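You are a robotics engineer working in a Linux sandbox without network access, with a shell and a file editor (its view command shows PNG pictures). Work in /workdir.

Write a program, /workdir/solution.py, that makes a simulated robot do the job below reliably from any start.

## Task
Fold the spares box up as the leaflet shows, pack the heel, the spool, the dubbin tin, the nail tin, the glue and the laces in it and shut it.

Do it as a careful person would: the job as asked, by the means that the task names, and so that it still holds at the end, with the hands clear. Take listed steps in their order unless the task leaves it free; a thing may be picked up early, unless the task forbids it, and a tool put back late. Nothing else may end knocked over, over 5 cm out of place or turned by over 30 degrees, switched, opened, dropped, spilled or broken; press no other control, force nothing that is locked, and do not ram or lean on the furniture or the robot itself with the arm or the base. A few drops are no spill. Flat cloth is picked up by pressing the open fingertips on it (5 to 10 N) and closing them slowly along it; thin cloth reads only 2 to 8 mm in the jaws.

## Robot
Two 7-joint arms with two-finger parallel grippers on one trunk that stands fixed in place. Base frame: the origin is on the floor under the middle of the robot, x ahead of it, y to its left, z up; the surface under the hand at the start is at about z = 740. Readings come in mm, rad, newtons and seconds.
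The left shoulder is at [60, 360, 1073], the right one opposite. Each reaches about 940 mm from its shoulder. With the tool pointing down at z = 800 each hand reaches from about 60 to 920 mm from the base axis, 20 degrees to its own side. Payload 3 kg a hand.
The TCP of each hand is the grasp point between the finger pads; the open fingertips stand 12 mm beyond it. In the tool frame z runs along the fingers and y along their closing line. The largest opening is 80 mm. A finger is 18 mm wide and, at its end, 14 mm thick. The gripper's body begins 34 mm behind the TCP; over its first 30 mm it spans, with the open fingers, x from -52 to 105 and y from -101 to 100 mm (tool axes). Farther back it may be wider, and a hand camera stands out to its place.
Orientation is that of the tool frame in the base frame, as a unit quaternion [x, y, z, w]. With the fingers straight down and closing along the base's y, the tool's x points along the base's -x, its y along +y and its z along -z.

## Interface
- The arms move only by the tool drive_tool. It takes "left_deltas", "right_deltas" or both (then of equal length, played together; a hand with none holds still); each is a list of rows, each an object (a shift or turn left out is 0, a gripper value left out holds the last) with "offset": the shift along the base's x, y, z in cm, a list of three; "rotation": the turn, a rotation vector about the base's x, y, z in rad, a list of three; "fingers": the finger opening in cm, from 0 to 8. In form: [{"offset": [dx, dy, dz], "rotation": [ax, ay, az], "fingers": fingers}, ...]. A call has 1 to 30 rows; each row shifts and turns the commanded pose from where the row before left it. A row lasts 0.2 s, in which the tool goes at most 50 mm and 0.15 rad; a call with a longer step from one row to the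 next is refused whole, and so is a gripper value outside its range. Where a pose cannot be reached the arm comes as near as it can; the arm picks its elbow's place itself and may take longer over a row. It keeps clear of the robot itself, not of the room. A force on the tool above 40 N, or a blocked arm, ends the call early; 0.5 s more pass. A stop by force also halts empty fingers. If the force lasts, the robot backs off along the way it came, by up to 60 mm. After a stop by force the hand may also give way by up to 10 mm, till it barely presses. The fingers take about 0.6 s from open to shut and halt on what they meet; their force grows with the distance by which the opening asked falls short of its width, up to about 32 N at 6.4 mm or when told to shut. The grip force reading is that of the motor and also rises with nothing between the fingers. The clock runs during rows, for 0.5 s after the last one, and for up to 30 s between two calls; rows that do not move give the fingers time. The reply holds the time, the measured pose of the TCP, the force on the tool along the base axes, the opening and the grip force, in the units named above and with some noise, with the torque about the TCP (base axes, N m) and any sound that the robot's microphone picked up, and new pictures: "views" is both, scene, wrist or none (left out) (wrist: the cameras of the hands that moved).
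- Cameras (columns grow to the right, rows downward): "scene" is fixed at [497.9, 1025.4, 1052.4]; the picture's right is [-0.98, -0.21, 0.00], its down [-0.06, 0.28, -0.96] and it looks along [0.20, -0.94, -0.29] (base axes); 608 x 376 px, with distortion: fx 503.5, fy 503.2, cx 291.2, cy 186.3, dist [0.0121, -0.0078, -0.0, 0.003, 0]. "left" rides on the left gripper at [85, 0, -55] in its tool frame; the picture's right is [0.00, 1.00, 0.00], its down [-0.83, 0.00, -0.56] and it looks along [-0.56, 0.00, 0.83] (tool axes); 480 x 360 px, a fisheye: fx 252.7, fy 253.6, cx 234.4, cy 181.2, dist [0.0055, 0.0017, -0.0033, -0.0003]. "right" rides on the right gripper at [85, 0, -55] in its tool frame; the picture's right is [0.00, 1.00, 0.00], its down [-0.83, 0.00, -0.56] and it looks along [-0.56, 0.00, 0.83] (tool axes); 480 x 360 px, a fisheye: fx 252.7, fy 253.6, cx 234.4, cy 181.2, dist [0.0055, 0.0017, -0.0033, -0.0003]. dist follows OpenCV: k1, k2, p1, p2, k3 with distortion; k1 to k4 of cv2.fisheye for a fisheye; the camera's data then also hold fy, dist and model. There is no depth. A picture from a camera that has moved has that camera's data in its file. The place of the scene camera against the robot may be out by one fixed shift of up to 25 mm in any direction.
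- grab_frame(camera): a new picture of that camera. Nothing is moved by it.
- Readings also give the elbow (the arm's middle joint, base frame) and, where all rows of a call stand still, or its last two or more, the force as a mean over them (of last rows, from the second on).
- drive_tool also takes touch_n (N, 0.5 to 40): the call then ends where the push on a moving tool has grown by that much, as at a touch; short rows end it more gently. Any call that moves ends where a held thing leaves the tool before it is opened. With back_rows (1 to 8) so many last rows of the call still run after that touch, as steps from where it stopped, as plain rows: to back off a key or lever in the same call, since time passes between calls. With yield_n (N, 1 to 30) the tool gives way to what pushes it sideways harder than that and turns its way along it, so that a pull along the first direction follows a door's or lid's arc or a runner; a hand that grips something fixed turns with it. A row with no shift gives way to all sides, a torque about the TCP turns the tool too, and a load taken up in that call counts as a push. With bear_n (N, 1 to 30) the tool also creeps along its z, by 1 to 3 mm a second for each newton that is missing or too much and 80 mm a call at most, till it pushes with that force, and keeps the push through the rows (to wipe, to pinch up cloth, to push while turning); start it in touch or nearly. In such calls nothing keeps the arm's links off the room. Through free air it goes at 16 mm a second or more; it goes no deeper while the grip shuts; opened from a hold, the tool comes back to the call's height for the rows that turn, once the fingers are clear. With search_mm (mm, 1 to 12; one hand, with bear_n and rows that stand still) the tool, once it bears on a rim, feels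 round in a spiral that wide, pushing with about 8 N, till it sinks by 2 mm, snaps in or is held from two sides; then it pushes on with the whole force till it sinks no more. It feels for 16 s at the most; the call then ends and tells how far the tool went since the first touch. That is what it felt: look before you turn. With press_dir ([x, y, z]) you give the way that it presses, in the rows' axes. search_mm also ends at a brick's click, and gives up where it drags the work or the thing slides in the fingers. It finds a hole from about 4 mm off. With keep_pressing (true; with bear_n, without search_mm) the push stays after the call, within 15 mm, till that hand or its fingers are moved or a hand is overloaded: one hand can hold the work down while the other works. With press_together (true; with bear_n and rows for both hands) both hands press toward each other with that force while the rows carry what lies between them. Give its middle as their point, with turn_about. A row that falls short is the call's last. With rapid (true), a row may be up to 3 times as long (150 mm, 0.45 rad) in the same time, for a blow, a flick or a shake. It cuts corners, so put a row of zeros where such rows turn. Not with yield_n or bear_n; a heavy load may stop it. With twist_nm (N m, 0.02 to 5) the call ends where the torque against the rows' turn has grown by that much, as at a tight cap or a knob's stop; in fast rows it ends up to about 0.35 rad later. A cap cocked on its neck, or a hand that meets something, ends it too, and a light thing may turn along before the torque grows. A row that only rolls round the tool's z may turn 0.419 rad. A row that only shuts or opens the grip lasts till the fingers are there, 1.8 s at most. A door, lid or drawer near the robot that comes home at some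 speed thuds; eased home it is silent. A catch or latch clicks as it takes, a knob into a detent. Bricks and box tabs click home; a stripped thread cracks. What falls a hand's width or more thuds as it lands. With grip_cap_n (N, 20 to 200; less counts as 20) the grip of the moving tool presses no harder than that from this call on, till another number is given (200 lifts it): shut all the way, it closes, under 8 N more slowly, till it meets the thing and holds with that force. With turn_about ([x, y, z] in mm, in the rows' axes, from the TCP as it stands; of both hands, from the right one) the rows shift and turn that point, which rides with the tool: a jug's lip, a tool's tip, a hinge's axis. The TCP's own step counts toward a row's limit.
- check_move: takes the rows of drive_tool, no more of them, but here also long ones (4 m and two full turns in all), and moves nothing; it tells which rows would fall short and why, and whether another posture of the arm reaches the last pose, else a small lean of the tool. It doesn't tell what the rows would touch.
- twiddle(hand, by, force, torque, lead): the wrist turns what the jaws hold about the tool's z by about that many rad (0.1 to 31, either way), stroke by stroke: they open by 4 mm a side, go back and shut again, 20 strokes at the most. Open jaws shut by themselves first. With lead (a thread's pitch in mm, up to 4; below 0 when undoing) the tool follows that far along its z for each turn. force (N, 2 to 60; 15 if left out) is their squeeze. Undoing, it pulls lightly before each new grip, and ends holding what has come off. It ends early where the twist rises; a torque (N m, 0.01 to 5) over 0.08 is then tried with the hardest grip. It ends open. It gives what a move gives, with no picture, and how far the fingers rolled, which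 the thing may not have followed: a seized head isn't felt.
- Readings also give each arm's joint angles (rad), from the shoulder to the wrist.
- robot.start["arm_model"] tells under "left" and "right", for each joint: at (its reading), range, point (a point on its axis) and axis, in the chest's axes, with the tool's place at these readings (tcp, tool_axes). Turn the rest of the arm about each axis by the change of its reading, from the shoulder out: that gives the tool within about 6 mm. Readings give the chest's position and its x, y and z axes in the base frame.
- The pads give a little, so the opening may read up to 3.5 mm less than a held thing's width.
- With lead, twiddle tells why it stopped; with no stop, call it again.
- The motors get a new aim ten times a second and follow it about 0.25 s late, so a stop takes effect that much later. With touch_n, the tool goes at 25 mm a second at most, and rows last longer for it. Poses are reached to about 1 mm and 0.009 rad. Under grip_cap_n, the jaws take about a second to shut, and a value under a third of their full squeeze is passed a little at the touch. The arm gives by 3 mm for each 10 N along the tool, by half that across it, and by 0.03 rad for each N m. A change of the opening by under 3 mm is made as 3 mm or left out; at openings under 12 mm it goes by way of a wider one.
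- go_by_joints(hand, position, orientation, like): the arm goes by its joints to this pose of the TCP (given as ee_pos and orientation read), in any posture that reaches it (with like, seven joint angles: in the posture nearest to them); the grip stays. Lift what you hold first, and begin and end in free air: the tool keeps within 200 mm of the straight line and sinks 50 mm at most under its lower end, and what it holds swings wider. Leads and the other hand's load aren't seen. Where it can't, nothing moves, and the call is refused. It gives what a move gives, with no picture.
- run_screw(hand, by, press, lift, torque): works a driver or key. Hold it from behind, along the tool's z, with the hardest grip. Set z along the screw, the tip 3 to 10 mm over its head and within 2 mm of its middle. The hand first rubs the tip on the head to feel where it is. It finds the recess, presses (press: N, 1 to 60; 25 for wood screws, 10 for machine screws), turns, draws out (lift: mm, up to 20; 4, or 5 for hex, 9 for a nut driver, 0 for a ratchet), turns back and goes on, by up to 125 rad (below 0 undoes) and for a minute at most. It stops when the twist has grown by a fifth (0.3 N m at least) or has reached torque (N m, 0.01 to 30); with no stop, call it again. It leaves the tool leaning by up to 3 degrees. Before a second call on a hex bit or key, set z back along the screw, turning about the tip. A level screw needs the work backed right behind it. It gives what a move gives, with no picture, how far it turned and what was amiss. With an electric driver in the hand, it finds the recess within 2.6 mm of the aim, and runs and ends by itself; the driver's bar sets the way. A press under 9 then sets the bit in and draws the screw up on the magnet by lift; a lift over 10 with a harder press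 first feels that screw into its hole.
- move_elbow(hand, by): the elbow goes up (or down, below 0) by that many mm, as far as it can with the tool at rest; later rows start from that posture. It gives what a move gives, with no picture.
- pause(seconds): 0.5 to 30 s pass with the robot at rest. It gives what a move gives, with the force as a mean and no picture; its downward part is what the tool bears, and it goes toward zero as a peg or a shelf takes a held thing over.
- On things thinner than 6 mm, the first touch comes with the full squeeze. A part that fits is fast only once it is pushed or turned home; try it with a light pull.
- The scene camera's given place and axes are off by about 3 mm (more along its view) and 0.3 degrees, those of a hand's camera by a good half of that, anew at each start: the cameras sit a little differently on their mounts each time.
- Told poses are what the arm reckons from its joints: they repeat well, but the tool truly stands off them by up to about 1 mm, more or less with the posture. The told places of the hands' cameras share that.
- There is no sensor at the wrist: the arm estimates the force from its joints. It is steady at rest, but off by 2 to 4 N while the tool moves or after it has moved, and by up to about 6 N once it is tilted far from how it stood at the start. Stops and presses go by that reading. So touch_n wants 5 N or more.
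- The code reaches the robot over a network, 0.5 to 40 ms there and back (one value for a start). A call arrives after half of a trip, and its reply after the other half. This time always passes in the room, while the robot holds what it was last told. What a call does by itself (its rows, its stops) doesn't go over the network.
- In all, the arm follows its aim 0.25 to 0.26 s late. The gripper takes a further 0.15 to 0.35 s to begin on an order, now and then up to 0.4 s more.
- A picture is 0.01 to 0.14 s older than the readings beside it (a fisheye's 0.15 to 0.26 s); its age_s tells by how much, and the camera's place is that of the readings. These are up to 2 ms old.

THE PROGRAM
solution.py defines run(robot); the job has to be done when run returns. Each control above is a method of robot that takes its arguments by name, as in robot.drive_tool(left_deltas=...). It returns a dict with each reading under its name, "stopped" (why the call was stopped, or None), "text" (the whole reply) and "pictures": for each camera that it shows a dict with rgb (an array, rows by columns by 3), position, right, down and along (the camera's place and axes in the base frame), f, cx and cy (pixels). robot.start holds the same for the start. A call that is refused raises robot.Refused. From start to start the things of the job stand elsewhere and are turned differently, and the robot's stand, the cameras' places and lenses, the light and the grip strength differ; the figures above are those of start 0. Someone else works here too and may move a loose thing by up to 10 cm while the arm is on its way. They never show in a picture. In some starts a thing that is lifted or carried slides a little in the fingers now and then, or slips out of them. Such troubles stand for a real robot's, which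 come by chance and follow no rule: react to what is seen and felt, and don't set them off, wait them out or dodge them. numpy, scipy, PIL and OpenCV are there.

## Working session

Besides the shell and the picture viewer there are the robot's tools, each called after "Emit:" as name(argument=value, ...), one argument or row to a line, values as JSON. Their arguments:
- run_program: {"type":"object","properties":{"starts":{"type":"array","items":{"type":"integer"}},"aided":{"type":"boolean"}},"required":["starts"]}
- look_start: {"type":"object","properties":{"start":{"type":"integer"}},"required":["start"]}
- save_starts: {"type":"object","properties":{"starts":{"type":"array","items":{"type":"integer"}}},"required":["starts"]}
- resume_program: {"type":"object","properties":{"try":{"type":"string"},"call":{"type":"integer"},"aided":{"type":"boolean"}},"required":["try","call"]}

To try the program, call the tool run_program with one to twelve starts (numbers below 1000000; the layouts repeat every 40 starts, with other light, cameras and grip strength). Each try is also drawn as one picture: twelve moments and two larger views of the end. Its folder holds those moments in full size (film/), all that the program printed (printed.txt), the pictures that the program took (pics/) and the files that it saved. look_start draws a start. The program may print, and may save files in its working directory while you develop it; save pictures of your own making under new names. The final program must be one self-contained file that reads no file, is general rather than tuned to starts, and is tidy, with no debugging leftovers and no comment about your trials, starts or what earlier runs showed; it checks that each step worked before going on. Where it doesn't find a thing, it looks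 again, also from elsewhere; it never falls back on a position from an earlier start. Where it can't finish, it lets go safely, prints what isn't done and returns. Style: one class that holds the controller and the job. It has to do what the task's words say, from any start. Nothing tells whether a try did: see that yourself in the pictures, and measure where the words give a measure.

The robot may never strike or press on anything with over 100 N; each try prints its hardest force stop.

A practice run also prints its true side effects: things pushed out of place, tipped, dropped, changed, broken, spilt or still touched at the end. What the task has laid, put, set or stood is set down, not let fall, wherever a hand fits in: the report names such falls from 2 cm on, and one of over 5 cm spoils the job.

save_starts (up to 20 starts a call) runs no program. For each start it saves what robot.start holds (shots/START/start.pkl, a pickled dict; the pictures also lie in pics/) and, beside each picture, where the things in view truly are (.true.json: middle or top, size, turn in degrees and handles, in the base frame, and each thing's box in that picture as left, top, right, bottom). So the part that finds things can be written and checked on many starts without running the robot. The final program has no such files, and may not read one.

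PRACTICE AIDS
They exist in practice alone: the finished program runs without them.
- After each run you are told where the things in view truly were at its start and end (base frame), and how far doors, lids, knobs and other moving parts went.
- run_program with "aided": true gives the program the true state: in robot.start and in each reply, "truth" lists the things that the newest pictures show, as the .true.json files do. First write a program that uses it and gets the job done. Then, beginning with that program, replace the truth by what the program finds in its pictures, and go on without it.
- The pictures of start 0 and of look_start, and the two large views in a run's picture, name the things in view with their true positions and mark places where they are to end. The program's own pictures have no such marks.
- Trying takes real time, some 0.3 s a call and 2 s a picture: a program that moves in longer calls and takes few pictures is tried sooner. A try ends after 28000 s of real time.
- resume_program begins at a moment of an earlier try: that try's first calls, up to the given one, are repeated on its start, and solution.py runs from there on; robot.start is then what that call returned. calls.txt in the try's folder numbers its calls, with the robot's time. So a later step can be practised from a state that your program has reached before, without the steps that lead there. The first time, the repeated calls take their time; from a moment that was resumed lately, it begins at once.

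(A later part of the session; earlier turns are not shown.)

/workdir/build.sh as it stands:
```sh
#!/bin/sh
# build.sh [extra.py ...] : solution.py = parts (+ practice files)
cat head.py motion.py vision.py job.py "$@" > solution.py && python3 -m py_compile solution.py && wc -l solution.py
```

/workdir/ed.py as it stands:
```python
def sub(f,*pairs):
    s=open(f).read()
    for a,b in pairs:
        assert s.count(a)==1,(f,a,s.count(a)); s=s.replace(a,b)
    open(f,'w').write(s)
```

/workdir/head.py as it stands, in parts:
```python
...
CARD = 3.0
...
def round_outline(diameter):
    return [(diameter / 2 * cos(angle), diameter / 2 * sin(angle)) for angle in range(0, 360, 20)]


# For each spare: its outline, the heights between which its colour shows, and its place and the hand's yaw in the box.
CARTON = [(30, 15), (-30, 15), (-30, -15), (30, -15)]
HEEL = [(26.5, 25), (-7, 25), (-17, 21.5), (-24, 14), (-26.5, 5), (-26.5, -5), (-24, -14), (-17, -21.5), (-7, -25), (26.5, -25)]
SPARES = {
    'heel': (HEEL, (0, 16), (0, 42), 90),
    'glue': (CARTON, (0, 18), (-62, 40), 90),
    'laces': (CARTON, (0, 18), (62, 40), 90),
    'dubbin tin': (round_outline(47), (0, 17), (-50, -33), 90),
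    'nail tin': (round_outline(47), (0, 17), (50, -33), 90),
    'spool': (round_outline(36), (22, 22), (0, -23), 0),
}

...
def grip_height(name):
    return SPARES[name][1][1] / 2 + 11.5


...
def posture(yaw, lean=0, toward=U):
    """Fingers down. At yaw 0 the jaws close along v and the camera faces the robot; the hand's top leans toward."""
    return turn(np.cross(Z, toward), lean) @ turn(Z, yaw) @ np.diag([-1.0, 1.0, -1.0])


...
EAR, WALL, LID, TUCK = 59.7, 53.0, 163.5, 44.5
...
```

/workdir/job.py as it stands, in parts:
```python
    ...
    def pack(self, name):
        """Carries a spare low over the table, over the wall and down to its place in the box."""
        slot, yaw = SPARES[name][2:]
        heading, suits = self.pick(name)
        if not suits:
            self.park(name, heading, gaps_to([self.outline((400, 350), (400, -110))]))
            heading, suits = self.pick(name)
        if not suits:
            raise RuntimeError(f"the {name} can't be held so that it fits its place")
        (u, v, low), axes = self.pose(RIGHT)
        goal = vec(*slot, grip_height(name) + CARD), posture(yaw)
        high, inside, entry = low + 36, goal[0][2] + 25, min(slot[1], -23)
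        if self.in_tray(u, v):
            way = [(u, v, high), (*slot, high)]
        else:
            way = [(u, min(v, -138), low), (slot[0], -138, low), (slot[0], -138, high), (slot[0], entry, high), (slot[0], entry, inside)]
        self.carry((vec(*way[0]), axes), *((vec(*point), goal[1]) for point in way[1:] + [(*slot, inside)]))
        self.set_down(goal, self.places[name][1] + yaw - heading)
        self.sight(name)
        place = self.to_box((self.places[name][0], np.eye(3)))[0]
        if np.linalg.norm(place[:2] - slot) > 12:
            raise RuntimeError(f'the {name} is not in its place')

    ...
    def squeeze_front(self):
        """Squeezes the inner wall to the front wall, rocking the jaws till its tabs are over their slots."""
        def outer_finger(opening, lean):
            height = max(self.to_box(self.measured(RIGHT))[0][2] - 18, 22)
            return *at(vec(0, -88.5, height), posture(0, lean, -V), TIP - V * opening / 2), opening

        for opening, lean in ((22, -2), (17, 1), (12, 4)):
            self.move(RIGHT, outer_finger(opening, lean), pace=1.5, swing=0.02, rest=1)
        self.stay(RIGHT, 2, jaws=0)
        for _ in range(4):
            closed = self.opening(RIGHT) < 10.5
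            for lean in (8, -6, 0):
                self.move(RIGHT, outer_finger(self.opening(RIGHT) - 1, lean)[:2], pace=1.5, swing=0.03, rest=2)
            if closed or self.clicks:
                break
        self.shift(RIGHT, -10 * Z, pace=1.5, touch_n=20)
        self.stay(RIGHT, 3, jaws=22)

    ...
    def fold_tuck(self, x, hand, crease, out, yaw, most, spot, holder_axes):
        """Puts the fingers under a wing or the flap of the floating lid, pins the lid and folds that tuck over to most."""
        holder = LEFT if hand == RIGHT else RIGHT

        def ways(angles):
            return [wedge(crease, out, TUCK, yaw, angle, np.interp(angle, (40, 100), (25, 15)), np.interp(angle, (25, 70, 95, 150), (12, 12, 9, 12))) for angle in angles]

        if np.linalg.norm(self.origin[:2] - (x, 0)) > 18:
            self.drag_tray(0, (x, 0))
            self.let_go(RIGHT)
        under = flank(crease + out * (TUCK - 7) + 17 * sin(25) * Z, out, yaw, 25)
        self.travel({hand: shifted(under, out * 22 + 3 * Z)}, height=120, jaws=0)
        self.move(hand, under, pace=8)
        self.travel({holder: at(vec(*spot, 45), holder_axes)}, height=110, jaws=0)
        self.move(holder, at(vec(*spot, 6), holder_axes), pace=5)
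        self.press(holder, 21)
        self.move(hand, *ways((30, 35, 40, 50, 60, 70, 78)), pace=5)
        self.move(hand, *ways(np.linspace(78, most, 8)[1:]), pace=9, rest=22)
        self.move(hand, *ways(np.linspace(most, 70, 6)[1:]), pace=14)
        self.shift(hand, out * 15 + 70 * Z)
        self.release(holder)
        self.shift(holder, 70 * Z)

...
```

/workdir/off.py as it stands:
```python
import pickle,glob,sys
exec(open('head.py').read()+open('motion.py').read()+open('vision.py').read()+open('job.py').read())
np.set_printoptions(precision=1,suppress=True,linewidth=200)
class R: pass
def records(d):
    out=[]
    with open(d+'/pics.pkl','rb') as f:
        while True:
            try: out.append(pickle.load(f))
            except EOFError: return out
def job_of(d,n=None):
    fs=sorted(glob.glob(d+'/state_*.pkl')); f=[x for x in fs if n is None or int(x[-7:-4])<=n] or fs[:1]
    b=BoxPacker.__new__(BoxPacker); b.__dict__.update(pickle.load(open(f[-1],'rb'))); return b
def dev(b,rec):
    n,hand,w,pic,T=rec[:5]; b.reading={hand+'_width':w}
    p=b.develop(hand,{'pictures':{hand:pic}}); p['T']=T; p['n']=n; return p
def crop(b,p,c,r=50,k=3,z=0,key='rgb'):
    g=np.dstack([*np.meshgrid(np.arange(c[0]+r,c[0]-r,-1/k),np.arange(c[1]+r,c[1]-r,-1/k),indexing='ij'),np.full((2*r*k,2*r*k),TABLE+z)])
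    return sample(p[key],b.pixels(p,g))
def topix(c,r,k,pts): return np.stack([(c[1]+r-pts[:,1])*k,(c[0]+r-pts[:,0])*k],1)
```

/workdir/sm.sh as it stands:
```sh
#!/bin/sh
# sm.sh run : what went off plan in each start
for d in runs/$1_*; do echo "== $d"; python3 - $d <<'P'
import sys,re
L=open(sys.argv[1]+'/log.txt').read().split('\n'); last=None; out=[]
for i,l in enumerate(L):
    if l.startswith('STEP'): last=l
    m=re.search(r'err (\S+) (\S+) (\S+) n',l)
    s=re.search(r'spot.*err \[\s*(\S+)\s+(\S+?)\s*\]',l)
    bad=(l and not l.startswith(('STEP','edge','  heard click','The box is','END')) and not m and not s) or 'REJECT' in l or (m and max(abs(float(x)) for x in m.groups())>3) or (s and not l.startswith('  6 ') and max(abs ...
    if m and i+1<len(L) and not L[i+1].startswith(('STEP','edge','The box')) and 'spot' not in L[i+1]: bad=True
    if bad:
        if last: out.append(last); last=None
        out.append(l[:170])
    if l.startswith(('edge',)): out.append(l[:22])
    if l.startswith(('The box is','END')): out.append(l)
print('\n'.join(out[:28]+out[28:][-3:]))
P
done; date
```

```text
truly, at the start (base frame, mm): spares box middle [622.0, 129.0, 741.0], turned -13.0 degrees; heel middle [799.0, -104.0, 748.0], turned -129.0 degrees; spares box inside top [622.0, 130.0, 743.0], turned -13.0 degrees; spool middle [820.0, -190.0, 751.0], turned -41.0 degrees; dubbin tin middle [732.0, -271.0, 748.0], turned 178.0 degrees; nail tin middle [523.0, -144.0, 748.0], turned -137.0 degrees; glue middle [687.0, -142.0, 749.0], turned 83.0 degrees; laces middle [553.0, -284.0, 749.0], turned 106.0 degrees; spares box left front ear middle [463.0, 49.0, 741.0], turned to -0.0 degrees (shut 90.0, open 0.0); spares box left side middle [487.0, 159.0, 741.0],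 turned to 0.0 degrees (shut 90.0, open 0.0); spares box front wall middle [597.0, 18.0, 741.0], turned to -0.0 degrees (shut 90.0, open 0.0); spares box wall top middle [591.0, -11.0, 741.0], turned to -0.0 degrees (shut 90.0, open 0.0); spares box inner wall middle [584.0, -40.0, 741.0], turned to -0.0 degrees (shut 90.0, open 0.0); spares box left back ear middle [512.0, 269.0, 741.0], turned to 0.0 degrees (shut 90.0, open 0.0); spares box back wall middle [647.0, 239.0, 741.0], turned to -0.0 degrees (shut 90.0, open 0.0); suede eraser middle [562.0, -582.0, 757.0], turned -90.0 degrees
truly, at the end (base frame, mm): spares box wall top middle [562.0, -81.0, 795.0], turned to 85.3 degrees (shut 90.0, open 0.0); spares box front wall middle [562.0, -85.0, 768.0], turned to 89.5 degrees (shut 90.0, open 0.0); spares box inner wall middle [562.0, -78.0, 769.0], turned to 93.9 degrees (shut 90.0, open 0.0); spares box lid middle [563.0, 9.0, 792.0], turned to 94.2 degrees (shut 90.0, open 0.0); spares box right side middle [674.0, 1.0, 768.0], turned to 89.6 degrees (shut 90.0, open 0.0); spares box left lid wing middle [457.0, 8.0, 771.0], turned to 92.5 degrees (shut 90.0, open 0.0); spares box left side middle [451.0, 3.0, 768.0], turned to 89.6 degrees (shut 90.0, open 0.0); spares box back wall middle [564.0, 90.0, 768.0], turned to 87.7 degrees (shut 90.0, open 0.0); suede eraser middle [562.0, -582.0, 757.0], turned -90.0 degrees; leaflet middle [958.0, 168.0, 873.0], turned -94.0 degrees
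truly, parts that move: spares box left front ear turns from 90 (shut) to 0 (open) degrees: -0 at the start, -0.1 to 164.1 on the way, 89.6 at the end; spares box left side turns from 90 (shut) to 0 (open) degrees: 0 at the start, -0.1 to 91.5 on the way, 89.6 at the end; spares box front wall turns from 90 (shut) to 0 (open) degrees: -0 at the start, -0.1 to 90.5 on the way, 89.5 at the end; spares box wall top turns from 90 (shut) to 0 (open) degrees: -0 at the start, -0 to 98.5 on the way, 85.3 at the end; spares box inner wall turns from 90 (shut) to 0 (open) degrees: -0 at the start, -0 to 111.5 on the way, 93.9 at the end; spares box left back ear turns from 90 (shut) to 0 (open) degrees: 0 at the start, 0 to 164.3 on the way, 89.7 at the end; spares box back wall turns from 90 (shut) to 0 (open) degrees: -0 at the start, -0.2 to 90.6 on the way, 87.7 at the end; spares box left lid wing turns from 90 (shut) to 0 (open) degrees: 0 at the start, 0 to 161.1 on the way, 92.5 at the end

start 55: the program ran to its end; ended at 858 s after 418 calls; force stops 0; side effects: none; picture: runs/068_start55/film.png
truly, at the start (base frame, mm): spares box middle [613.0, 236.0, 741.0], turned 6.0 degrees; heel middle [831.0, -115.0, 748.0], turned -118.0 degrees; spares box inside top [612.0, 238.0, 743.0], turned 6.0 degrees; spool middle [719.0, -156.0, 751.0], turned -78.0 degrees; dubbin tin middle [546.0, -138.0, 748.0], turned -80.0 degrees; nail tin middle [730.0, -275.0, 748.0], turned -108.0 degrees; glue middle [577.0, -44.0, 749.0], turned 144.0 degrees; laces middle [622.0, -121.0, 749.0], turned 18.0 degrees; spares box right side middle [750.0, 250.0, 741.0], turned to 0.0 degrees (shut 90.0, open 0.0); spares box back wall middle [601.0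, 349.0, 741.0], turned to -0.0 degrees (shut 90.0, open 0.0); spares box front wall middle [624.0, 124.0, 741.0], turned to -0.0 degrees (shut 90.0, open 0.0); spares box right back ear middle [738.0, 362.0, 741.0], turned to 0.0 degrees (shut 90.0, open 0.0); spares box wall top middle [627.0, 94.0, 741.0], turned to -0.0 degrees (shut 90.0, open 0.0); spares box right front ear middle [761.0, 138.0, 741.0], turned to -0.0 degrees (shut 90.0, open 0.0); spares box left side middle [475.0, 222.0, 741.0], turned to 0.0 degrees (shut 90.0, open 0.0); spares box inner wall middle [630.0, 65.0, 741.0], turned to -0.0 degrees (shut 90.0, open 0.0)
truly, at the end (base frame, mm): spares box wall top middle [583.0, -80.0, 795.0], turned to 84.2 degrees (shut 90.0, open 0.0); spares box front wall middle [583.0, -84.0, 768.0], turned to 89.5 degrees (shut 90.0, open 0.0); spares box inner wall middle [583.0, -77.0, 769.0], turned to 94.9 degrees (shut 90.0, open 0.0); spares box lid middle [583.0, 10.0, 792.0], turned to 94.1 degrees (shut 90.0, open 0.0); spares box right side middle [695.0, 3.0, 768.0], turned to 89.6 degrees (shut 90.0, open 0.0); spares box left side middle [471.0, 3.0, 768.0], turned to 89.6 degrees (shut 90.0, open 0.0); spares box back wall middle [583.0, 91.0, 768.0], turned to 87.8 degrees (shut 90.0, open 0.0); suede eraser middle [612.0, -532.0, 757.0], turned -90.0 degrees; cream jar middle [522.0, -547.0, 763.0], turned -90.0 degrees; leaflet middle [969.0, 149.0, 873.0], turned -93.0 degrees
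truly, parts that move: spares box right side turns from 90 (shut) to 0 (open) degrees: 0 at the start, -0.1 to 92 on the way, 89.6 at the end; spares box back wall turns from 90 (shut) to 0 (open) degrees: -0 at the start, -0.7 to 90.6 on the way, 87.8 at the end; spares box front wall turns from 90 (shut) to 0 (open) degrees: -0 at the start, -0 to 90.5 on the way, 89.5 at the end; spares box right back ear turns from 90 (shut) to 0 (open) degrees: 0 at the start, 0 to 167.2 on the way, 89.8 at the end; spares box wall top turns from 90 (shut) to 0 (open) degrees: -0 at the start, -0 to 98.4 on the way, 84.2 at the end; spares box right front ear turns from 90 (shut) to 0 (open) degrees: -0 at the start, -0 to 165.6 on the way, 89.6 at the end; spares box left side turns from 90 (shut) to 0 (open) degrees: 0 at the start, -1.2 to 91.5 on the way, 89.6 at the end; spares box inner wall turns from 90 (shut) to 0 (open) degrees: -0 at the start, -0 to 115.8 on the way, 94.9 at the end

start 56: the program ran to its end; ended at 880 s after 428 calls; force stops 0; side effects: none; picture: runs/068_start56/film.png
truly, at the start (base frame, mm): spares box middle [568.0, 99.0, 741.0], turned 14.0 degrees; heel middle [862.0, -229.0, 748.0], turned -12.0 degrees; spares box inside top [568.0, 101.0, 743.0], turned 14.0 degrees; spool middle [446.0, -125.0, 751.0], turned 169.0 degrees; dubbin tin middle [715.0, -196.0, 748.0], turned -156.0 degrees; nail tin middle [674.0, -278.0, 748.0], turned 126.0 degrees; glue middle [783.0, -49.0, 749.0], turned -106.0 degrees; laces middle [523.0, -190.0, 749.0], turned -72.0 degrees; spares box right side middle [702.0, 133.0, 741.0], turned to 0.0 degrees (shut 90.0, open 0.0); spares box back wall middle [540.0, 209.0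, 741.0], turned to -0.0 degrees (shut 90.0, open 0.0); spares box right back ear middle [674.0, 242.0, 741.0], turned to 0.0 degrees (shut 90.0, open 0.0); spares box front wall middle [596.0, -10.0, 741.0], turned to -0.0 degrees (shut 90.0, open 0.0); spares box left front ear middle [462.0, -44.0, 741.0], turned to -0.0 degrees (shut 90.0, open 0.0); spares box right front ear middle [730.0, 24.0, 741.0], turned to -0.0 degrees (shut 90.0, open 0.0); cream jar middle [472.0, -597.0, 763.0], turned -90.0 degrees; spares box wall top middle [604.0, -39.0, 741.0], turned to -0.0 degrees (shut 90.0, open 0.0)
truly, at the end (base frame, mm): spares box wall top middle [561.0, -85.0, 795.0], turned to 85.5 degrees (shut 90.0, open 0.0); spares box front wall middle [561.0, -89.0, 768.0], turned to 89.5 degrees (shut 90.0, open 0.0); spares box inner wall middle [561.0, -82.0, 769.0], turned to 93.8 degrees (shut 90.0, open 0.0); spares box lid middle [563.0, 5.0, 792.0], turned to 94.2 degrees (shut 90.0, open 0.0); spares box right side middle [674.0, -4.0, 768.0], turned to 89.6 degrees (shut 90.0, open 0.0); spares box left side middle [451.0, 0.0, 768.0], turned to 89.6 degrees (shut 90.0, open 0.0); spares box back wall middle [564.0, 86.0, 768.0], turned to 87.8 degrees (shut 90.0, open 0.0); leaflet middle [927.0, 195.0, 873.0], turned -88.0 degrees; suede eraser middle [562.0, -582.0, 757.0], turned -90.0 degrees
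truly, parts that move: spares box right side turns from 90 (shut) to 0 (open) degrees: 0 at the start, -0.1 to 92 on the way, 89.6 at the end; spares box back wall turns from 90 (shut) to 0 (open) degrees: -0 at the start, -0.6 to 90.6 on the way, 87.8 at the end; spares box right back ear turns from 90 (shut) to 0 (open) degrees: 0 at the start, 0 to 166.4 on the way, 89.7 at the end; spares box front wall turns from 90 (shut) to 0 (open) degrees: -0 at the start, -0 to 90.5 on the way, 89.5 at the end; spares box left front ear turns from 90 (shut) to 0 (open) degrees: -0 at the start, -0.1 to 165.4 on the way, 89.6 at the end; spares box right front ear turns from 90 (shut) to 0 (open) degrees: -0 at the start, -0 to 165.8 on the way, 89.6 at the end; spares box wall top turns from 90 (shut) to 0 (open) degrees: -0 at the start, -0 to 98.4 on the way, 85.5 at the end; spares box left back ear turns from 90 (shut) to 0 (open) degrees: 0 at the start, -0.1 to 165.4 on the way, 89.7 at the end

start 57: the program ran to its end; ended at 885 s after 432 calls; force stops 0; side effects: none; picture: runs/068_start57/film.png
truly, at the start (base frame, mm): spares box middle [630.0, 200.0, 741.0], turned -3.0 degrees; heel middle [695.0, -118.0, 748.0], turned 10.0 degrees; spares box inside top [630.0, 201.0, 743.0], turned -3.0 degrees; spool middle [705.0, -187.0, 751.0], turned 15.0 degrees; dubbin tin middle [558.0, -51.0, 748.0], turned -46.0 degrees; nail tin middle [813.0, 12.0, 748.0], turned 22.0 degrees; glue middle [899.0, -162.0, 749.0], turned 156.0 degrees; laces middle [597.0, -151.0, 749.0], turned -117.0 degrees; spares box left side middle [492.0, 208.0, 741.0], turned to 0.0 degrees (shut 90.0, open 0.0); spares box left front ear middle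 [485.0, 96.0, 741.0], turned to -0.0 degrees (shut 90.0, open 0.0); spares box front wall middle [623.0, 87.0, 741.0], turned to -0.0 degrees (shut 90.0, open 0.0); spares box left back ear middle [499.0, 320.0, 741.0], turned to 0.0 degrees (shut 90.0, open 0.0); spares box wall top middle [621.0, 57.0, 741.0], turned to -0.0 degrees (shut 90.0, open 0.0); spares box back wall middle [637.0, 313.0, 741.0], turned to -0.0 degrees (shut 90.0, open 0.0); spares box inner wall middle [620.0, 27.0, 741.0], turned to -0.0 degrees (shut 90.0, open 0.0); cream jar middle [572.0, -547.0, 763.0], turned -90.0 degrees
truly, at the end (base frame, mm): spares box middle [631.0, 2.0, 741.0], turned 0.0 degrees; spares box wall top middle [631.0, -82.0, 795.0], turned to 83.7 degrees (shut 90.0, open 0.0); spares box front wall middle [632.0, -85.0, 768.0], turned to 89.5 degrees (shut 90.0, open 0.0); spares box inner wall middle [631.0, -78.0, 769.0], turned to 95.5 degrees (shut 90.0, open 0.0); spares box lid middle [631.0, 9.0, 792.0], turned to 94.1 degrees (shut 90.0, open 0.0); spares box left lid wing middle [526.0, 5.0, 771.0], turned to 95.0 degrees (shut 90.0, open 0.0); spares box left side middle [519.0, 1.0, 768.0], turned to 89.6 degrees (shut 90.0, open 0.0); spares box right side middle [743.0, 2.0, 768.0], turned to 89.6 degrees (shut 90.0, open 0.0); spares box back wall middle [631.0, 89.0, 768.0], turned to 87.7 degrees (shut 90.0, open 0.0); suede eraser middle [662.0, -532.0, 757.0], turned -90.0 degrees; cream jar middle [572.0, -547.0, 763.0], turned -90.0 degrees
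truly, parts that move: spares box left side turns from 90 (shut) to 0 (open) degrees: 0 at the start, -1.2 to 91.5 on the way, 89.6 at the end; spares box left front ear turns from 90 (shut) to 0 (open) degrees: -0 at the start, -0.1 to 165.8 on the way, 89.6 at the end; spares box front wall turns from 90 (shut) to 0 (open) degrees: -0 at the start, -0 to 90.5 on the way, 89.5 at the end; spares box left back ear turns from 90 (shut) to 0 (open) degrees: 0 at the start, 0 to 164.7 on the way, 89.7 at the end; spares box wall top turns from 90 (shut) to 0 (open) degrees: -0 at the start, -0 to 98.4 on the way, 83.7 at the end; spares box back wall turns from 90 (shut) to 0 (open) degrees: -0 at the start, -0.7 to 90.6 on the way, 87.7 at the end; spares box inner wall turns from 90 (shut) to 0 (open) degrees: -0 at the start, -0 to 111.6 on the way, 95.5 at the end; spares box left lid wing turns from 90 (shut) to 0 (open) degrees: 0 at the start, 0 to 165.2 on the way, 95 at the end

start 58: the program ran to its end; ended at 888 s after 444 calls; force stops 0; side effects: none; picture: runs/068_start58/film.png
truly, at the start (base frame, mm): spares box middle [613.0, 248.0, 742.0], turned 20.0 degrees; heel middle [822.0, -247.0, 748.0], turned 124.0 degrees; spares box inside top [612.0, 249.0, 743.0], turned 20.0 degrees; spool middle [780.0, 35.0, 751.0], turned -6.0 degrees; dubbin tin middle [697.0, -95.0, 748.0], turned -98.0 degrees; nail tin middle [614.0, -202.0, 748.0], turned 49.0 degrees; glue middle [522.0, -22.0, 749.0], turned 53.0 degrees; laces middle [611.0, -105.0, 749.0], turned 62.0 degrees; spares box left side middle [483.0, 200.0, 742.0], turned to -0.0 degrees (shut 90.0, open 0.0); spares box left front ear middle [522.0, 94.0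, 742.0], turned to -0.0 degrees (shut 90.0, open 0.0); spares box left back ear middle [445.0, 306.0, 742.0], turned to -0.0 degrees (shut 90.0, open 0.0); spares box front wall middle [652.0, 141.0, 742.0], turned to 0.0 degrees (shut 90.0, open 0.0); spares box wall top middle [663.0, 113.0, 742.0], turned to -0.0 degrees (shut 90.0, open 0.0); spares box back wall middle [574.0, 354.0, 742.0], turned to -0.1 degrees (shut 90.0, open 0.0); suede eraser middle [612.0, -532.0, 757.0], turned -90.0 degrees; spares box inner wall middle [673.0, 86.0, 742.0], turned to 0.0 degrees (shut 90.0, open 0.0)
truly, at the end (base frame, mm): spares box wall top middle [582.0, -81.0, 795.0], turned to 85.1 degrees (shut 90.0, open 0.0); spares box front wall middle [582.0, -85.0, 768.0], turned to 89.5 degrees (shut 90.0, open 0.0); spares box inner wall middle [582.0, -78.0, 769.0], turned to 94.1 degrees (shut 90.0, open 0.0); spares box lid middle [582.0, 9.0, 792.0], turned to 94.2 degrees (shut 90.0, open 0.0); spares box left side middle [470.0, 2.0, 768.0], turned to 89.6 degrees (shut 90.0, open 0.0); spares box right side middle [694.0, 3.0, 768.0], turned to 89.6 degrees (shut 90.0, open 0.0); spares box back wall middle [582.0, 90.0, 768.0], turned to 87.8 degrees (shut 90.0, open 0.0); suede eraser middle [612.0, -532.0, 757.0], turned -90.0 degrees; cream jar middle [522.0, -547.0, 763.0], turned -90.0 degrees; leaflet middle [967.0, 236.0, 873.0], turned -93.0 degrees
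truly, parts that move: spares box left side turns from 90 (shut) to 0 (open) degrees: -0 at the start, -0.4 to 91.5 on the way, 89.6 at the end; spares box left front ear turns from 90 (shut) to 0 (open) degrees: -0 at the start, -0 to 163.9 on the way, 89.6 at the end; spares box left back ear turns from 90 (shut) to 0 (open) degrees: -0 at the start, -0 to 164.7 on the way, 89.8 at the end; spares box front wall turns from 90 (shut) to 0 (open) degrees: 0 at the start, 0 to 90.6 on the way, 89.5 at the end; spares box wall top turns from 90 (shut) to 0 (open) degrees: -0 at the start, -0 to 98.5 on the way, 85.1 at the end; spares box back wall turns from 90 (shut) to 0 (open) degrees: -0.1 at the start, -1.4 to 90.6 on the way, 87.8 at the end; spares box inner wall turns from 90 (shut) to 0 (open) degrees: 0 at the start, 0 to 112.9 on the way, 94.1 at the end; spares box lid turns from 90 (shut) to 0 (open) degrees: 0.1 at the start, -1.5 to 94.2 on the way, 94.2 at the end
```

```bash
cd /workdir && cat > sm2.sh <<'E'
#!/bin/sh
./sm.sh $1 | grep -v "\(squeeze\|roll\)_front stopped in row .* (right hand): the held\|STEP lock\|^edge\|STEP slide the blank" | awk '/^== /{printf "\n%s ", $2; next} /^The box is/{printf "OK "; next} /^END/{printf "%s", $2; next} {printf "\n   %s", substr($0,1,150)}' | grep -v "^   [0-9]* [0-9]*s box [0-9]* 1[01][0-9] -\?0\.. \(err [-0-9. ]* \)\?n2[0-9]* m0\... *\(NFE=1. NBE=1.\)\? *$"; echo
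E
chmod +x sm2.sh; ./sm2.sh 068
```

```text
runs/068_start43 
   88 147s box 560 110 0.0 err 0.8 -0.5 0.0 n230 m0.17 OK 856s
runs/068_start44 
     withdraw 11 RuntimeError('the heel was not between the fingers')
   75 115s box 519 110 0.2 err -0.4 -0.2 0.2 n230 m0.22 OK 849s
runs/068_start45 
   STEP raise the back wall 289
     STOP call 359 pack stopped in row 9 (right hand): the held thing left the tool; the commanded pose is now the measured one
     withdraw 359 RuntimeError('the dubbin tin slipped out')OK 883s
runs/068_start46 
     withdraw 37 RuntimeError('the spool was not between the fingers')
     STOP call 232 squeeze_front stopped in row 2 (right hand): the force on the tool passed its limit at 40 N (the readings are from after the stop); thOK 911s
runs/068_start47 
     withdraw 37 RuntimeError('the nail tin was not between the fingers')
     MISS call 65 left 4 every row is in reach
   76 122s box 600 114 -1.1 err -0.1 -0.3 -0.1 n229 m0.18 
   STEP raise the back wall 304
     STOP call 337 pack stopped in row 6 (right hand): the held thing left the tool; the commanded pose is now the measured one
     withdraw 337 RuntimeError('the glue slipped out')
     STOP call 350 pack stopped in row 21 (right hand): the held thing left the tool; the commanded pose is now the measured one
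     withdraw 350 RuntimeError('the glue slipped out')
     358 spot glue 0.38 NONE [522.0, 3.0, 752.0]OK 933s
runs/068_start49 
   50 82s box 558 109 0.1 err 0.7 0.0 0.1 n230 m0.13 OK 781s
runs/068_start52 
   75 122s box 651 43 0.4 err -0.3 -1.9 0.4 n231 m0.18 
   103 174s box 560 108 -0.2 err -0.3 -1.6 -0.2 n232 m0.25 NFE=16 NBE=14OK 892s
runs/068_start53 
   STEP raise the back wall 251
     withdraw 268 RuntimeError('the heel was not between the fingers')OK 777s
runs/068_start55 
   89 156s box 560 111 0.0 err -0.3 0.1 0.0 n232 m0.17 NFE=16 NBE=14OK 858s
runs/068_start56 
   STEP raise the far side 124
     MISS call 136 left 4 every row is in reach
   STEP fold the near wing 232
   246 518s box 559 -1 -0.8 err -0.6 0.2 0.2 n220 m0.25 FW=90(90) WT=88(87) IW=91(92) BW=15 NS=89 NFE=90(90) NBE=93 FS=89 FFE=90(90) FBE=93
     MISS call 255 right 4 every row is in reach
   STEP raise the back wall 291
     STOP call 373 pack stopped in row 5 (right hand): the held thing left the tool; the commanded pose is now the measured one
     withdraw 373 RuntimeError('the nail tin slipped out')OK 880s
runs/068_start57 
   74 124s box 648 48 -0.1 err 0.1 1.1 -0.1 n231 m0.15 
   102 175s box 561 110 -0.0 err -0.5 0.7 -0.0 n232 m0.18 NFE=15 NBE=14OK 884s
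runs/068_start58 
     withdraw 24 RuntimeError('the laces was not between the fingers')
   130 215s box 559 110 -0.0 err -0.6 0.1 -0.0 n233 m0.19 NFE=16 NBE=13OK 888s
   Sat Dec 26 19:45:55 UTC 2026
```

View /workdir/runs/068_start46/film.png

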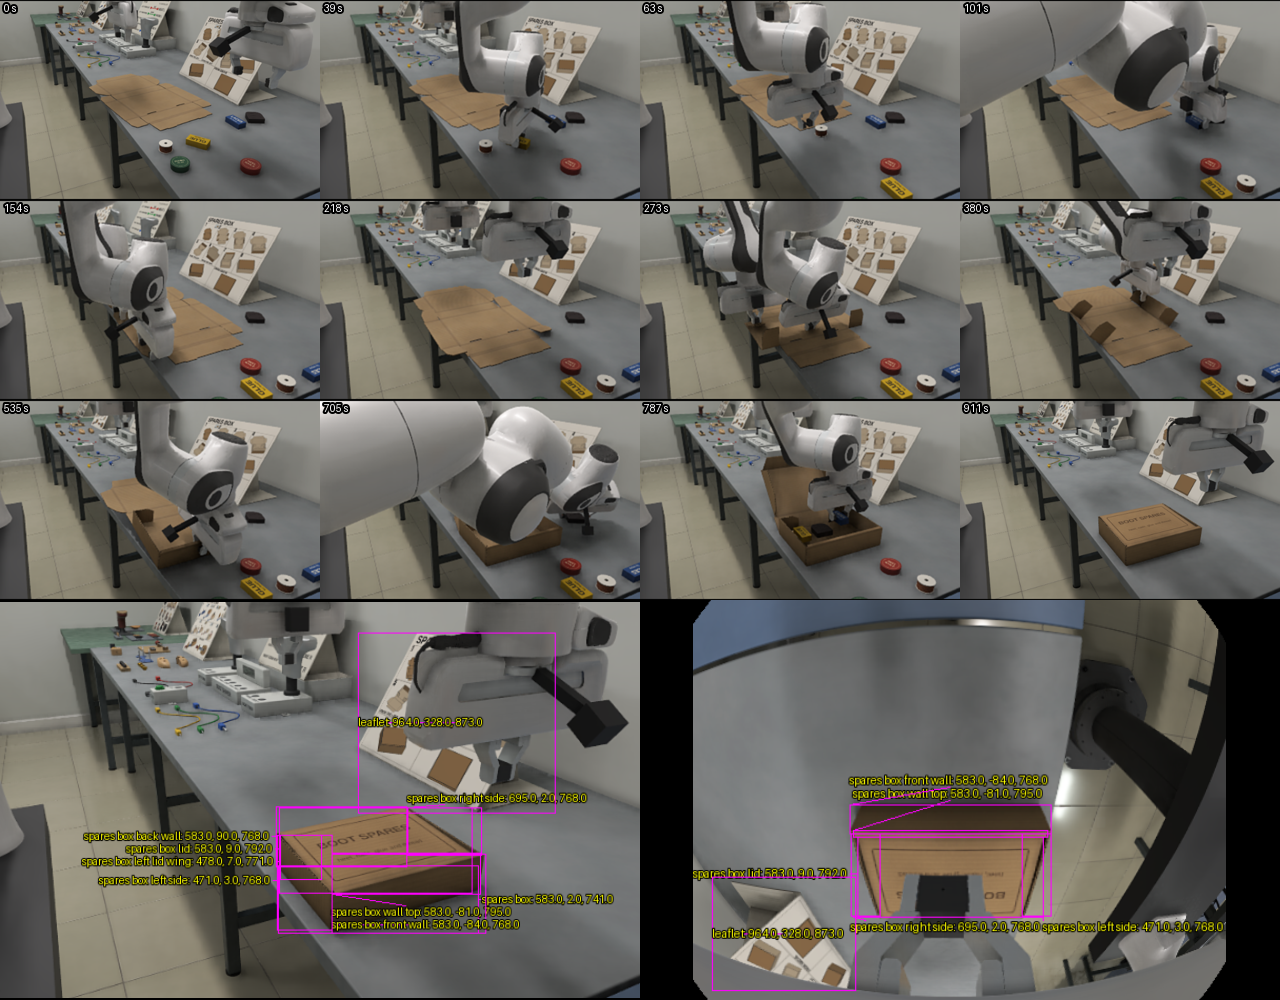

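```bash
cd /workdir && sed -n '/^229 /,/^243 /p' runs/068_start46/trace.txt | cut -c1-150; echo; grep -A2 "STEP fold the near wing" runs/068_start56/log.txt | cut -c1-230;  sed -n '/^233 /,/^243 /p' runs/068_start56/trace.txt | cut -c1-130; grep -h -A1 "STEP fold the near wing" runs/06[38]_*/log.txt | grep -o "NW=[0-9]*([0-9]*)\|NW=[0-9]*" | tr '\n' ' '
```

```text
229 455 roll_front:1121 r [  1.5 -70.7  73.5] F[-1. -2.  1.] w55.6  
230 457 roll_front:1121 r [  1.3 -63.6  60.2] F[-1. -2.  6.] w52.7  
231 461 roll_front:1124 r [  1.5 -71.2  48.2] F[-2. -1. 14.] w31.0  
232 462 squeeze_front:1133 r [  2.5 -72.3  48.5] F[-1.  0.  3.] w23.6 stopped in row 2 (right hand): the force on the tool passed  
233 464 back_off:464 r [  2.7 -71.   49.4] F[-0.  2.  4.] w33.7  
234 465 back_off:465 r [  2.7 -69.4 107.3] F[ 1.  0. -2.] w33.7  
235 466 back_off:467 r [   1.6 -109.2  148.8] F[-0.  1.  0.] w33.7  
236 467 lock_front:1158 r [  -0.5 -199.4  161.5] F[ 0.  1. -0.] w33.7  
237 468 lock_front:1161 l [ 2.2 83.4 18.6] F[-4. -0. 19.] w0.0  
238 471 roll_front:1120 r [  -0.4 -164.7   65.1] F[-2.  3. -1.] w55.6  
239 475 roll_front:1121 r [  0.1 -64.5  55.7] F[-0. -0.  2.] w55.6  
240 479 roll_front:1124 r [  0.7 -71.7  42.5] F[2. 4. 2.] w28.8 stopped in row 13 (right hand): the held thing left the tool 
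241 480 squeeze_front:1133 r [  0.7 -74.5  42.4] F[-1.  4. -0.] w23.4 stopped in row 4 (right hand): the held thing left the tool; 
242 482 squeeze_front:1133 r [  1.  -75.   42.3] F[0. 3. 0.] w22.3 stopped in row 3 (right hand): the held thing left the tool; 
243 484 squeeze_front:1133 r [  0.8 -75.2  39.4] F[2. 4. 1.] w22.3 stopped in row 6 (right hand): the held thing left the tool; 

STEP fold the near wing 232
246 518s box 559 -1 -0.8 err -0.6 0.2 0.2 n220 m0.25 FW=90(90) WT=88(87) IW=91(92) BW=15 NS=89 NFE=90(90) NBE=93 FS=89 FFE=90(90) FBE=93
  MISS call 255 right 4 every row is in reach
233 489 fold_tuck:1198 r [-180.8  247.8   18.3] F[-2.  0.  0.] w0.0  
234 490 fold_tuck:1199 r [-159.1  247.8   14.7] F[-0.  1. -1.] w0.0  
235 496 fold_tuck:1200 l [ 62.8 214.6  57.2] F[-1. -1.  1.] w0.0  
236 498 fold_tuck:1201 l [ 63.6 214.5  19.1] F[-1. -1.  4.] w0.0  
237 500 fold_tuck:1202 l [ 64.5 214.6  17.3] F[-5.  2. 21.] w0.0  
238 502 fold_tuck:1203 r [-129.2  248.    41.5] F[-1.  0. -1.] w0.0  
239 508 fold_tuck:1204 r [-88.7 248.1  17.1] F[-0. -0.  3.] w0.0  
240 510 fold_tuck:1205 r [-133.7  248.4   39.4] F[-1.  0. -1.] w0.0  
241 511 fold_tuck:1206 r [-149.   247.8  108.5] F[ 0.  1. -2.] w0.0  
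242 512 fold_tuck:1207 l [ 62.6 214.4  38.1] F[-1. -0. -0.] w0.0  
243 513 fold_tuck:1208 l [ 62.2 215.  108.3] F[-0. -0. -1.] w0.0  
NW=96(95) NW=97(96) NW=96(96) NW=96(95) NW=97(95) NW=97(96) NW=97(96) NW=97(95) NW=97(96) NW=97(95) NW=97(96) NW=96(95) NW=96(96) NW=97(95) NW=97(96) NW=94(93) NW=96(95) NW=97(96) NW=96(95) 
```

```bash
cd /workdir && grep -n "SPARES\[name\]\[2\|SPARES\[name\]\[3" *.py | grep -v "^solution\|^sol063" ; python3 - <<'E'
from ed import sub
sub('head.py',
("# For each spare: its outline, the heights between which its colour shows, and its place and the hand's yaw in the box.",
 "# For each spare, in the order of packing: its outline, the heights between which its colour shows, and its place in the box."),
("""    'heel': (HEEL, (0, 16), (0, 42), 90),
    'glue': (CARTON, (0, 18), (-62, 40), 90),
    'laces': (CARTON, (0, 18), (62, 40), 90),
    'dubbin tin': (round_outline(47), (0, 17), (-50, -33), 90),
    'nail tin': (round_outline(47), (0, 17), (50, -33), 90),
    'spool': (round_outline(36), (22, 22), (0, -23), 0),
""", """    'heel': (HEEL, (0, 16), (0, 3)),
    'spool': (round_outline(36), (22, 22), (0, -48)),
    'dubbin tin': (round_outline(47), (0, 17), (-51, 48)),
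    'nail tin': (round_outline(47), (0, 17), (51, 48)),
    'glue': (CARTON, (0, 18), (-61, -33)),
    'laces': (CARTON, (0, 18), (61, -33)),
"""))
sub('job.py',
("        slot, yaw = SPARES[name][2:]\n", "        slot = SPARES[name][2]\n"),
("grip_height(name) + CARD), posture(yaw)", "grip_height(name) + CARD), posture(90)"),
("self.places[name][1] + yaw - heading)", "self.places[name][1] + 90 - heading)"),
("""        for opening, lean in ((22, -2), (17, 1), (12, 4)):
""", """        for opening, lean in ((25, -3), (22, -2), (19, 0), (16, 2), (12, 4)):
"""),
("out * (TUCK - 7)", "out * (TUCK - 11)"))
E
./build.sh dbg.py; python3 t15.py 2>&1 | tail -5 | cut -c1-200
```

```text
job.py:146:        slot, yaw = SPARES[name][2:]
1381 solution.py
27 [[], ['laces room -21'], [], []] 8s
```

```bash
cd /workdir && cat t15.py
```

```text
# parking plan on all 40 layouts from the truth, with random shifts: t15.py [draw layouts...]
exec(open('off.py').read())
import json,time
def layout(s):
    T={}
    for f in glob.glob(f'shots/{s}/pics/*.true.json')+glob.glob(f'shots/{s}/*.true.json'):
        j=json.load(open(f)); j=j if isinstance(j,list) else j.get('things',j)
        for t in j: T[t['name']]=t
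    return T
def setup(s,rng=None):
    T=layout(s); b=BoxPacker.__new__(BoxPacker); bx=T['spares box']; e=T['suede eraser']['centre'] if 'suede eraser' in T else None
    b.adopt(dict(dict.fromkeys(CREASES,0.),x=bx['centre'][0],y=bx['centre'][1],yaw=bx['yaw']),np.zeros(100))
    edge,end,b.leaflet=pickle.load(open('tables.pkl','rb'))[s]; xy=np.array([T[n]['centre'][:2] for n in SPARES])
    b.table_edge=max(x for x in range(248,500,50) if x<min(xy[:,0].min()-22,b.leaflet[:,0].min()-375))
    if e: b.table_edge=e[0]-164
    end=end+6 if end>-590 else max(y for y in range(-440,-230,50) if y<xy[:,1].min()-25)
    b.clutter=(MAP[...,0]<b.table_edge+12)|(MAP[...,1]<end+12)
    b.places={n:(vec(*T[n]['centre'][:2],TABLE),T[n]['yaw']) for n in SPARES if n in T}
    return b
def shove(b,rng,n):
    for _ in range(50):
        a=rng.uniform(0,360); p=b.places[n][0]+rng.uniform(50,100)*vec(cos(a),sin(a),0); fp=footprint(n,p,b.places[n][1])
        if np.hypot(*p[:2])<900 and min(sample(g,cell_of(fp)[None]).min() for g in (b.obstacles(n)[0][0],b.obstacles(n)[1][0],distance_from(b.clutter),gaps_to([b.outline((113,300),(113,-88))])))>12:
            b.places[n]=p,b.places[n][1]; return
def play(s,rng=None):
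    b=setup(s); out=[]
    if b is None: return None,['no eraser']
    x,y=b.work_place(); backed=max(x,b.table_edge+152); ko=b.work_area((backed,y-1.5*max(backed-606,0)),(x,y)); b.ko=ko
    victim=rng.choice(list(b.places)) if rng else None
    def grasp(n):
        nonlocal victim
        if n==victim: shove(b,rng,n); victim=None
        g=b.grasps(n)
        if not g: raise RuntimeError(n+' out of reach %s'%b.places[n][0])
        _,h,suits,pose,w=g[0]; r=hand_room(b.obstacles(n),pose[0][None],pose[1],w)[0]
        if r<1: out.append('%s room %.0f'%(n,r))
        b.reading={'right_width':w}; return h,suits,pose
    def park(n,h,pose,k):
        spot,spin=b.parking_place(n,h,pose[1],k); b.places[n]=spot,b.places[n][1]+spin
    try:
        for n in sorted([n for n in b.places if sample(ko,cell_of(footprint(n,*b.places[n]))[None]).min()<7],key=lambda e:b.places[e][0][1]):
            h,suits,pose=grasp(n); park(n,h,pose,ko)
        b.parked=dict(b.places)
        far=min(max(x,b.table_edge+112),b.leaflet[:,0].min()-265)
        b.adopt(dict(b.shape,**TRAY,x=max(far,b.table_edge+135),y=0,yaw=0),np.zeros(100))
        for n in list(b.places):
            h,suits,pose=grasp(n)
            if not suits:
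                park(n,h,pose,gaps_to([b.outline((400,350),(400,-110))])); h,suits,pose=grasp(n)
                if not suits: out.append(n+' unsuited twice')
            del b.places[n]
    except RuntimeError as e: out.append('FAIL '+str(e))
    return b,out
if __name__=='__main__':
  if len(sys.argv)>1:
    tiles=[]
    for s in map(int,sys.argv[1:]):
        b,out=play(s); print(s,out); img=np.full((*MAP.shape[:2],3),200,np.uint8); img[b.clutter]=(200,120,120); img[b.ko<0]=(230,200,140)
        img[np.abs(np.linalg.norm(MAP-UNDER_SHOULDER,axis=2)-REACH)<1.5]=(0,0,255); b.places=getattr(b,'parked',b.places)
        for n,w in b.places.items():
            cv2.polylines(img,[cell_of(footprint(n,*w)).astype(np.int32)],True,(0,0,0),1); _,h,_,(p,a),wd=b.grasps(n)[0]
            cv2.polylines(img,[cell_of(p+f@a.T).astype(np.int32) for f in fingertips(wd)],True,(0,120,0),1)
        tiles.append(img[40:360,100:380][::-1,::-1])
    cv2.imwrite('/tmp/a.png',np.hstack(tiles)[...,::-1])
  else:
    for s in range(40):
        t=time.time(); res=[play(s,np.random.default_rng(k+s*10) if k else None)[1] for k in range(4)]
        if any(res): print(s,res,'%.0fs'%(time.time()-t))
```

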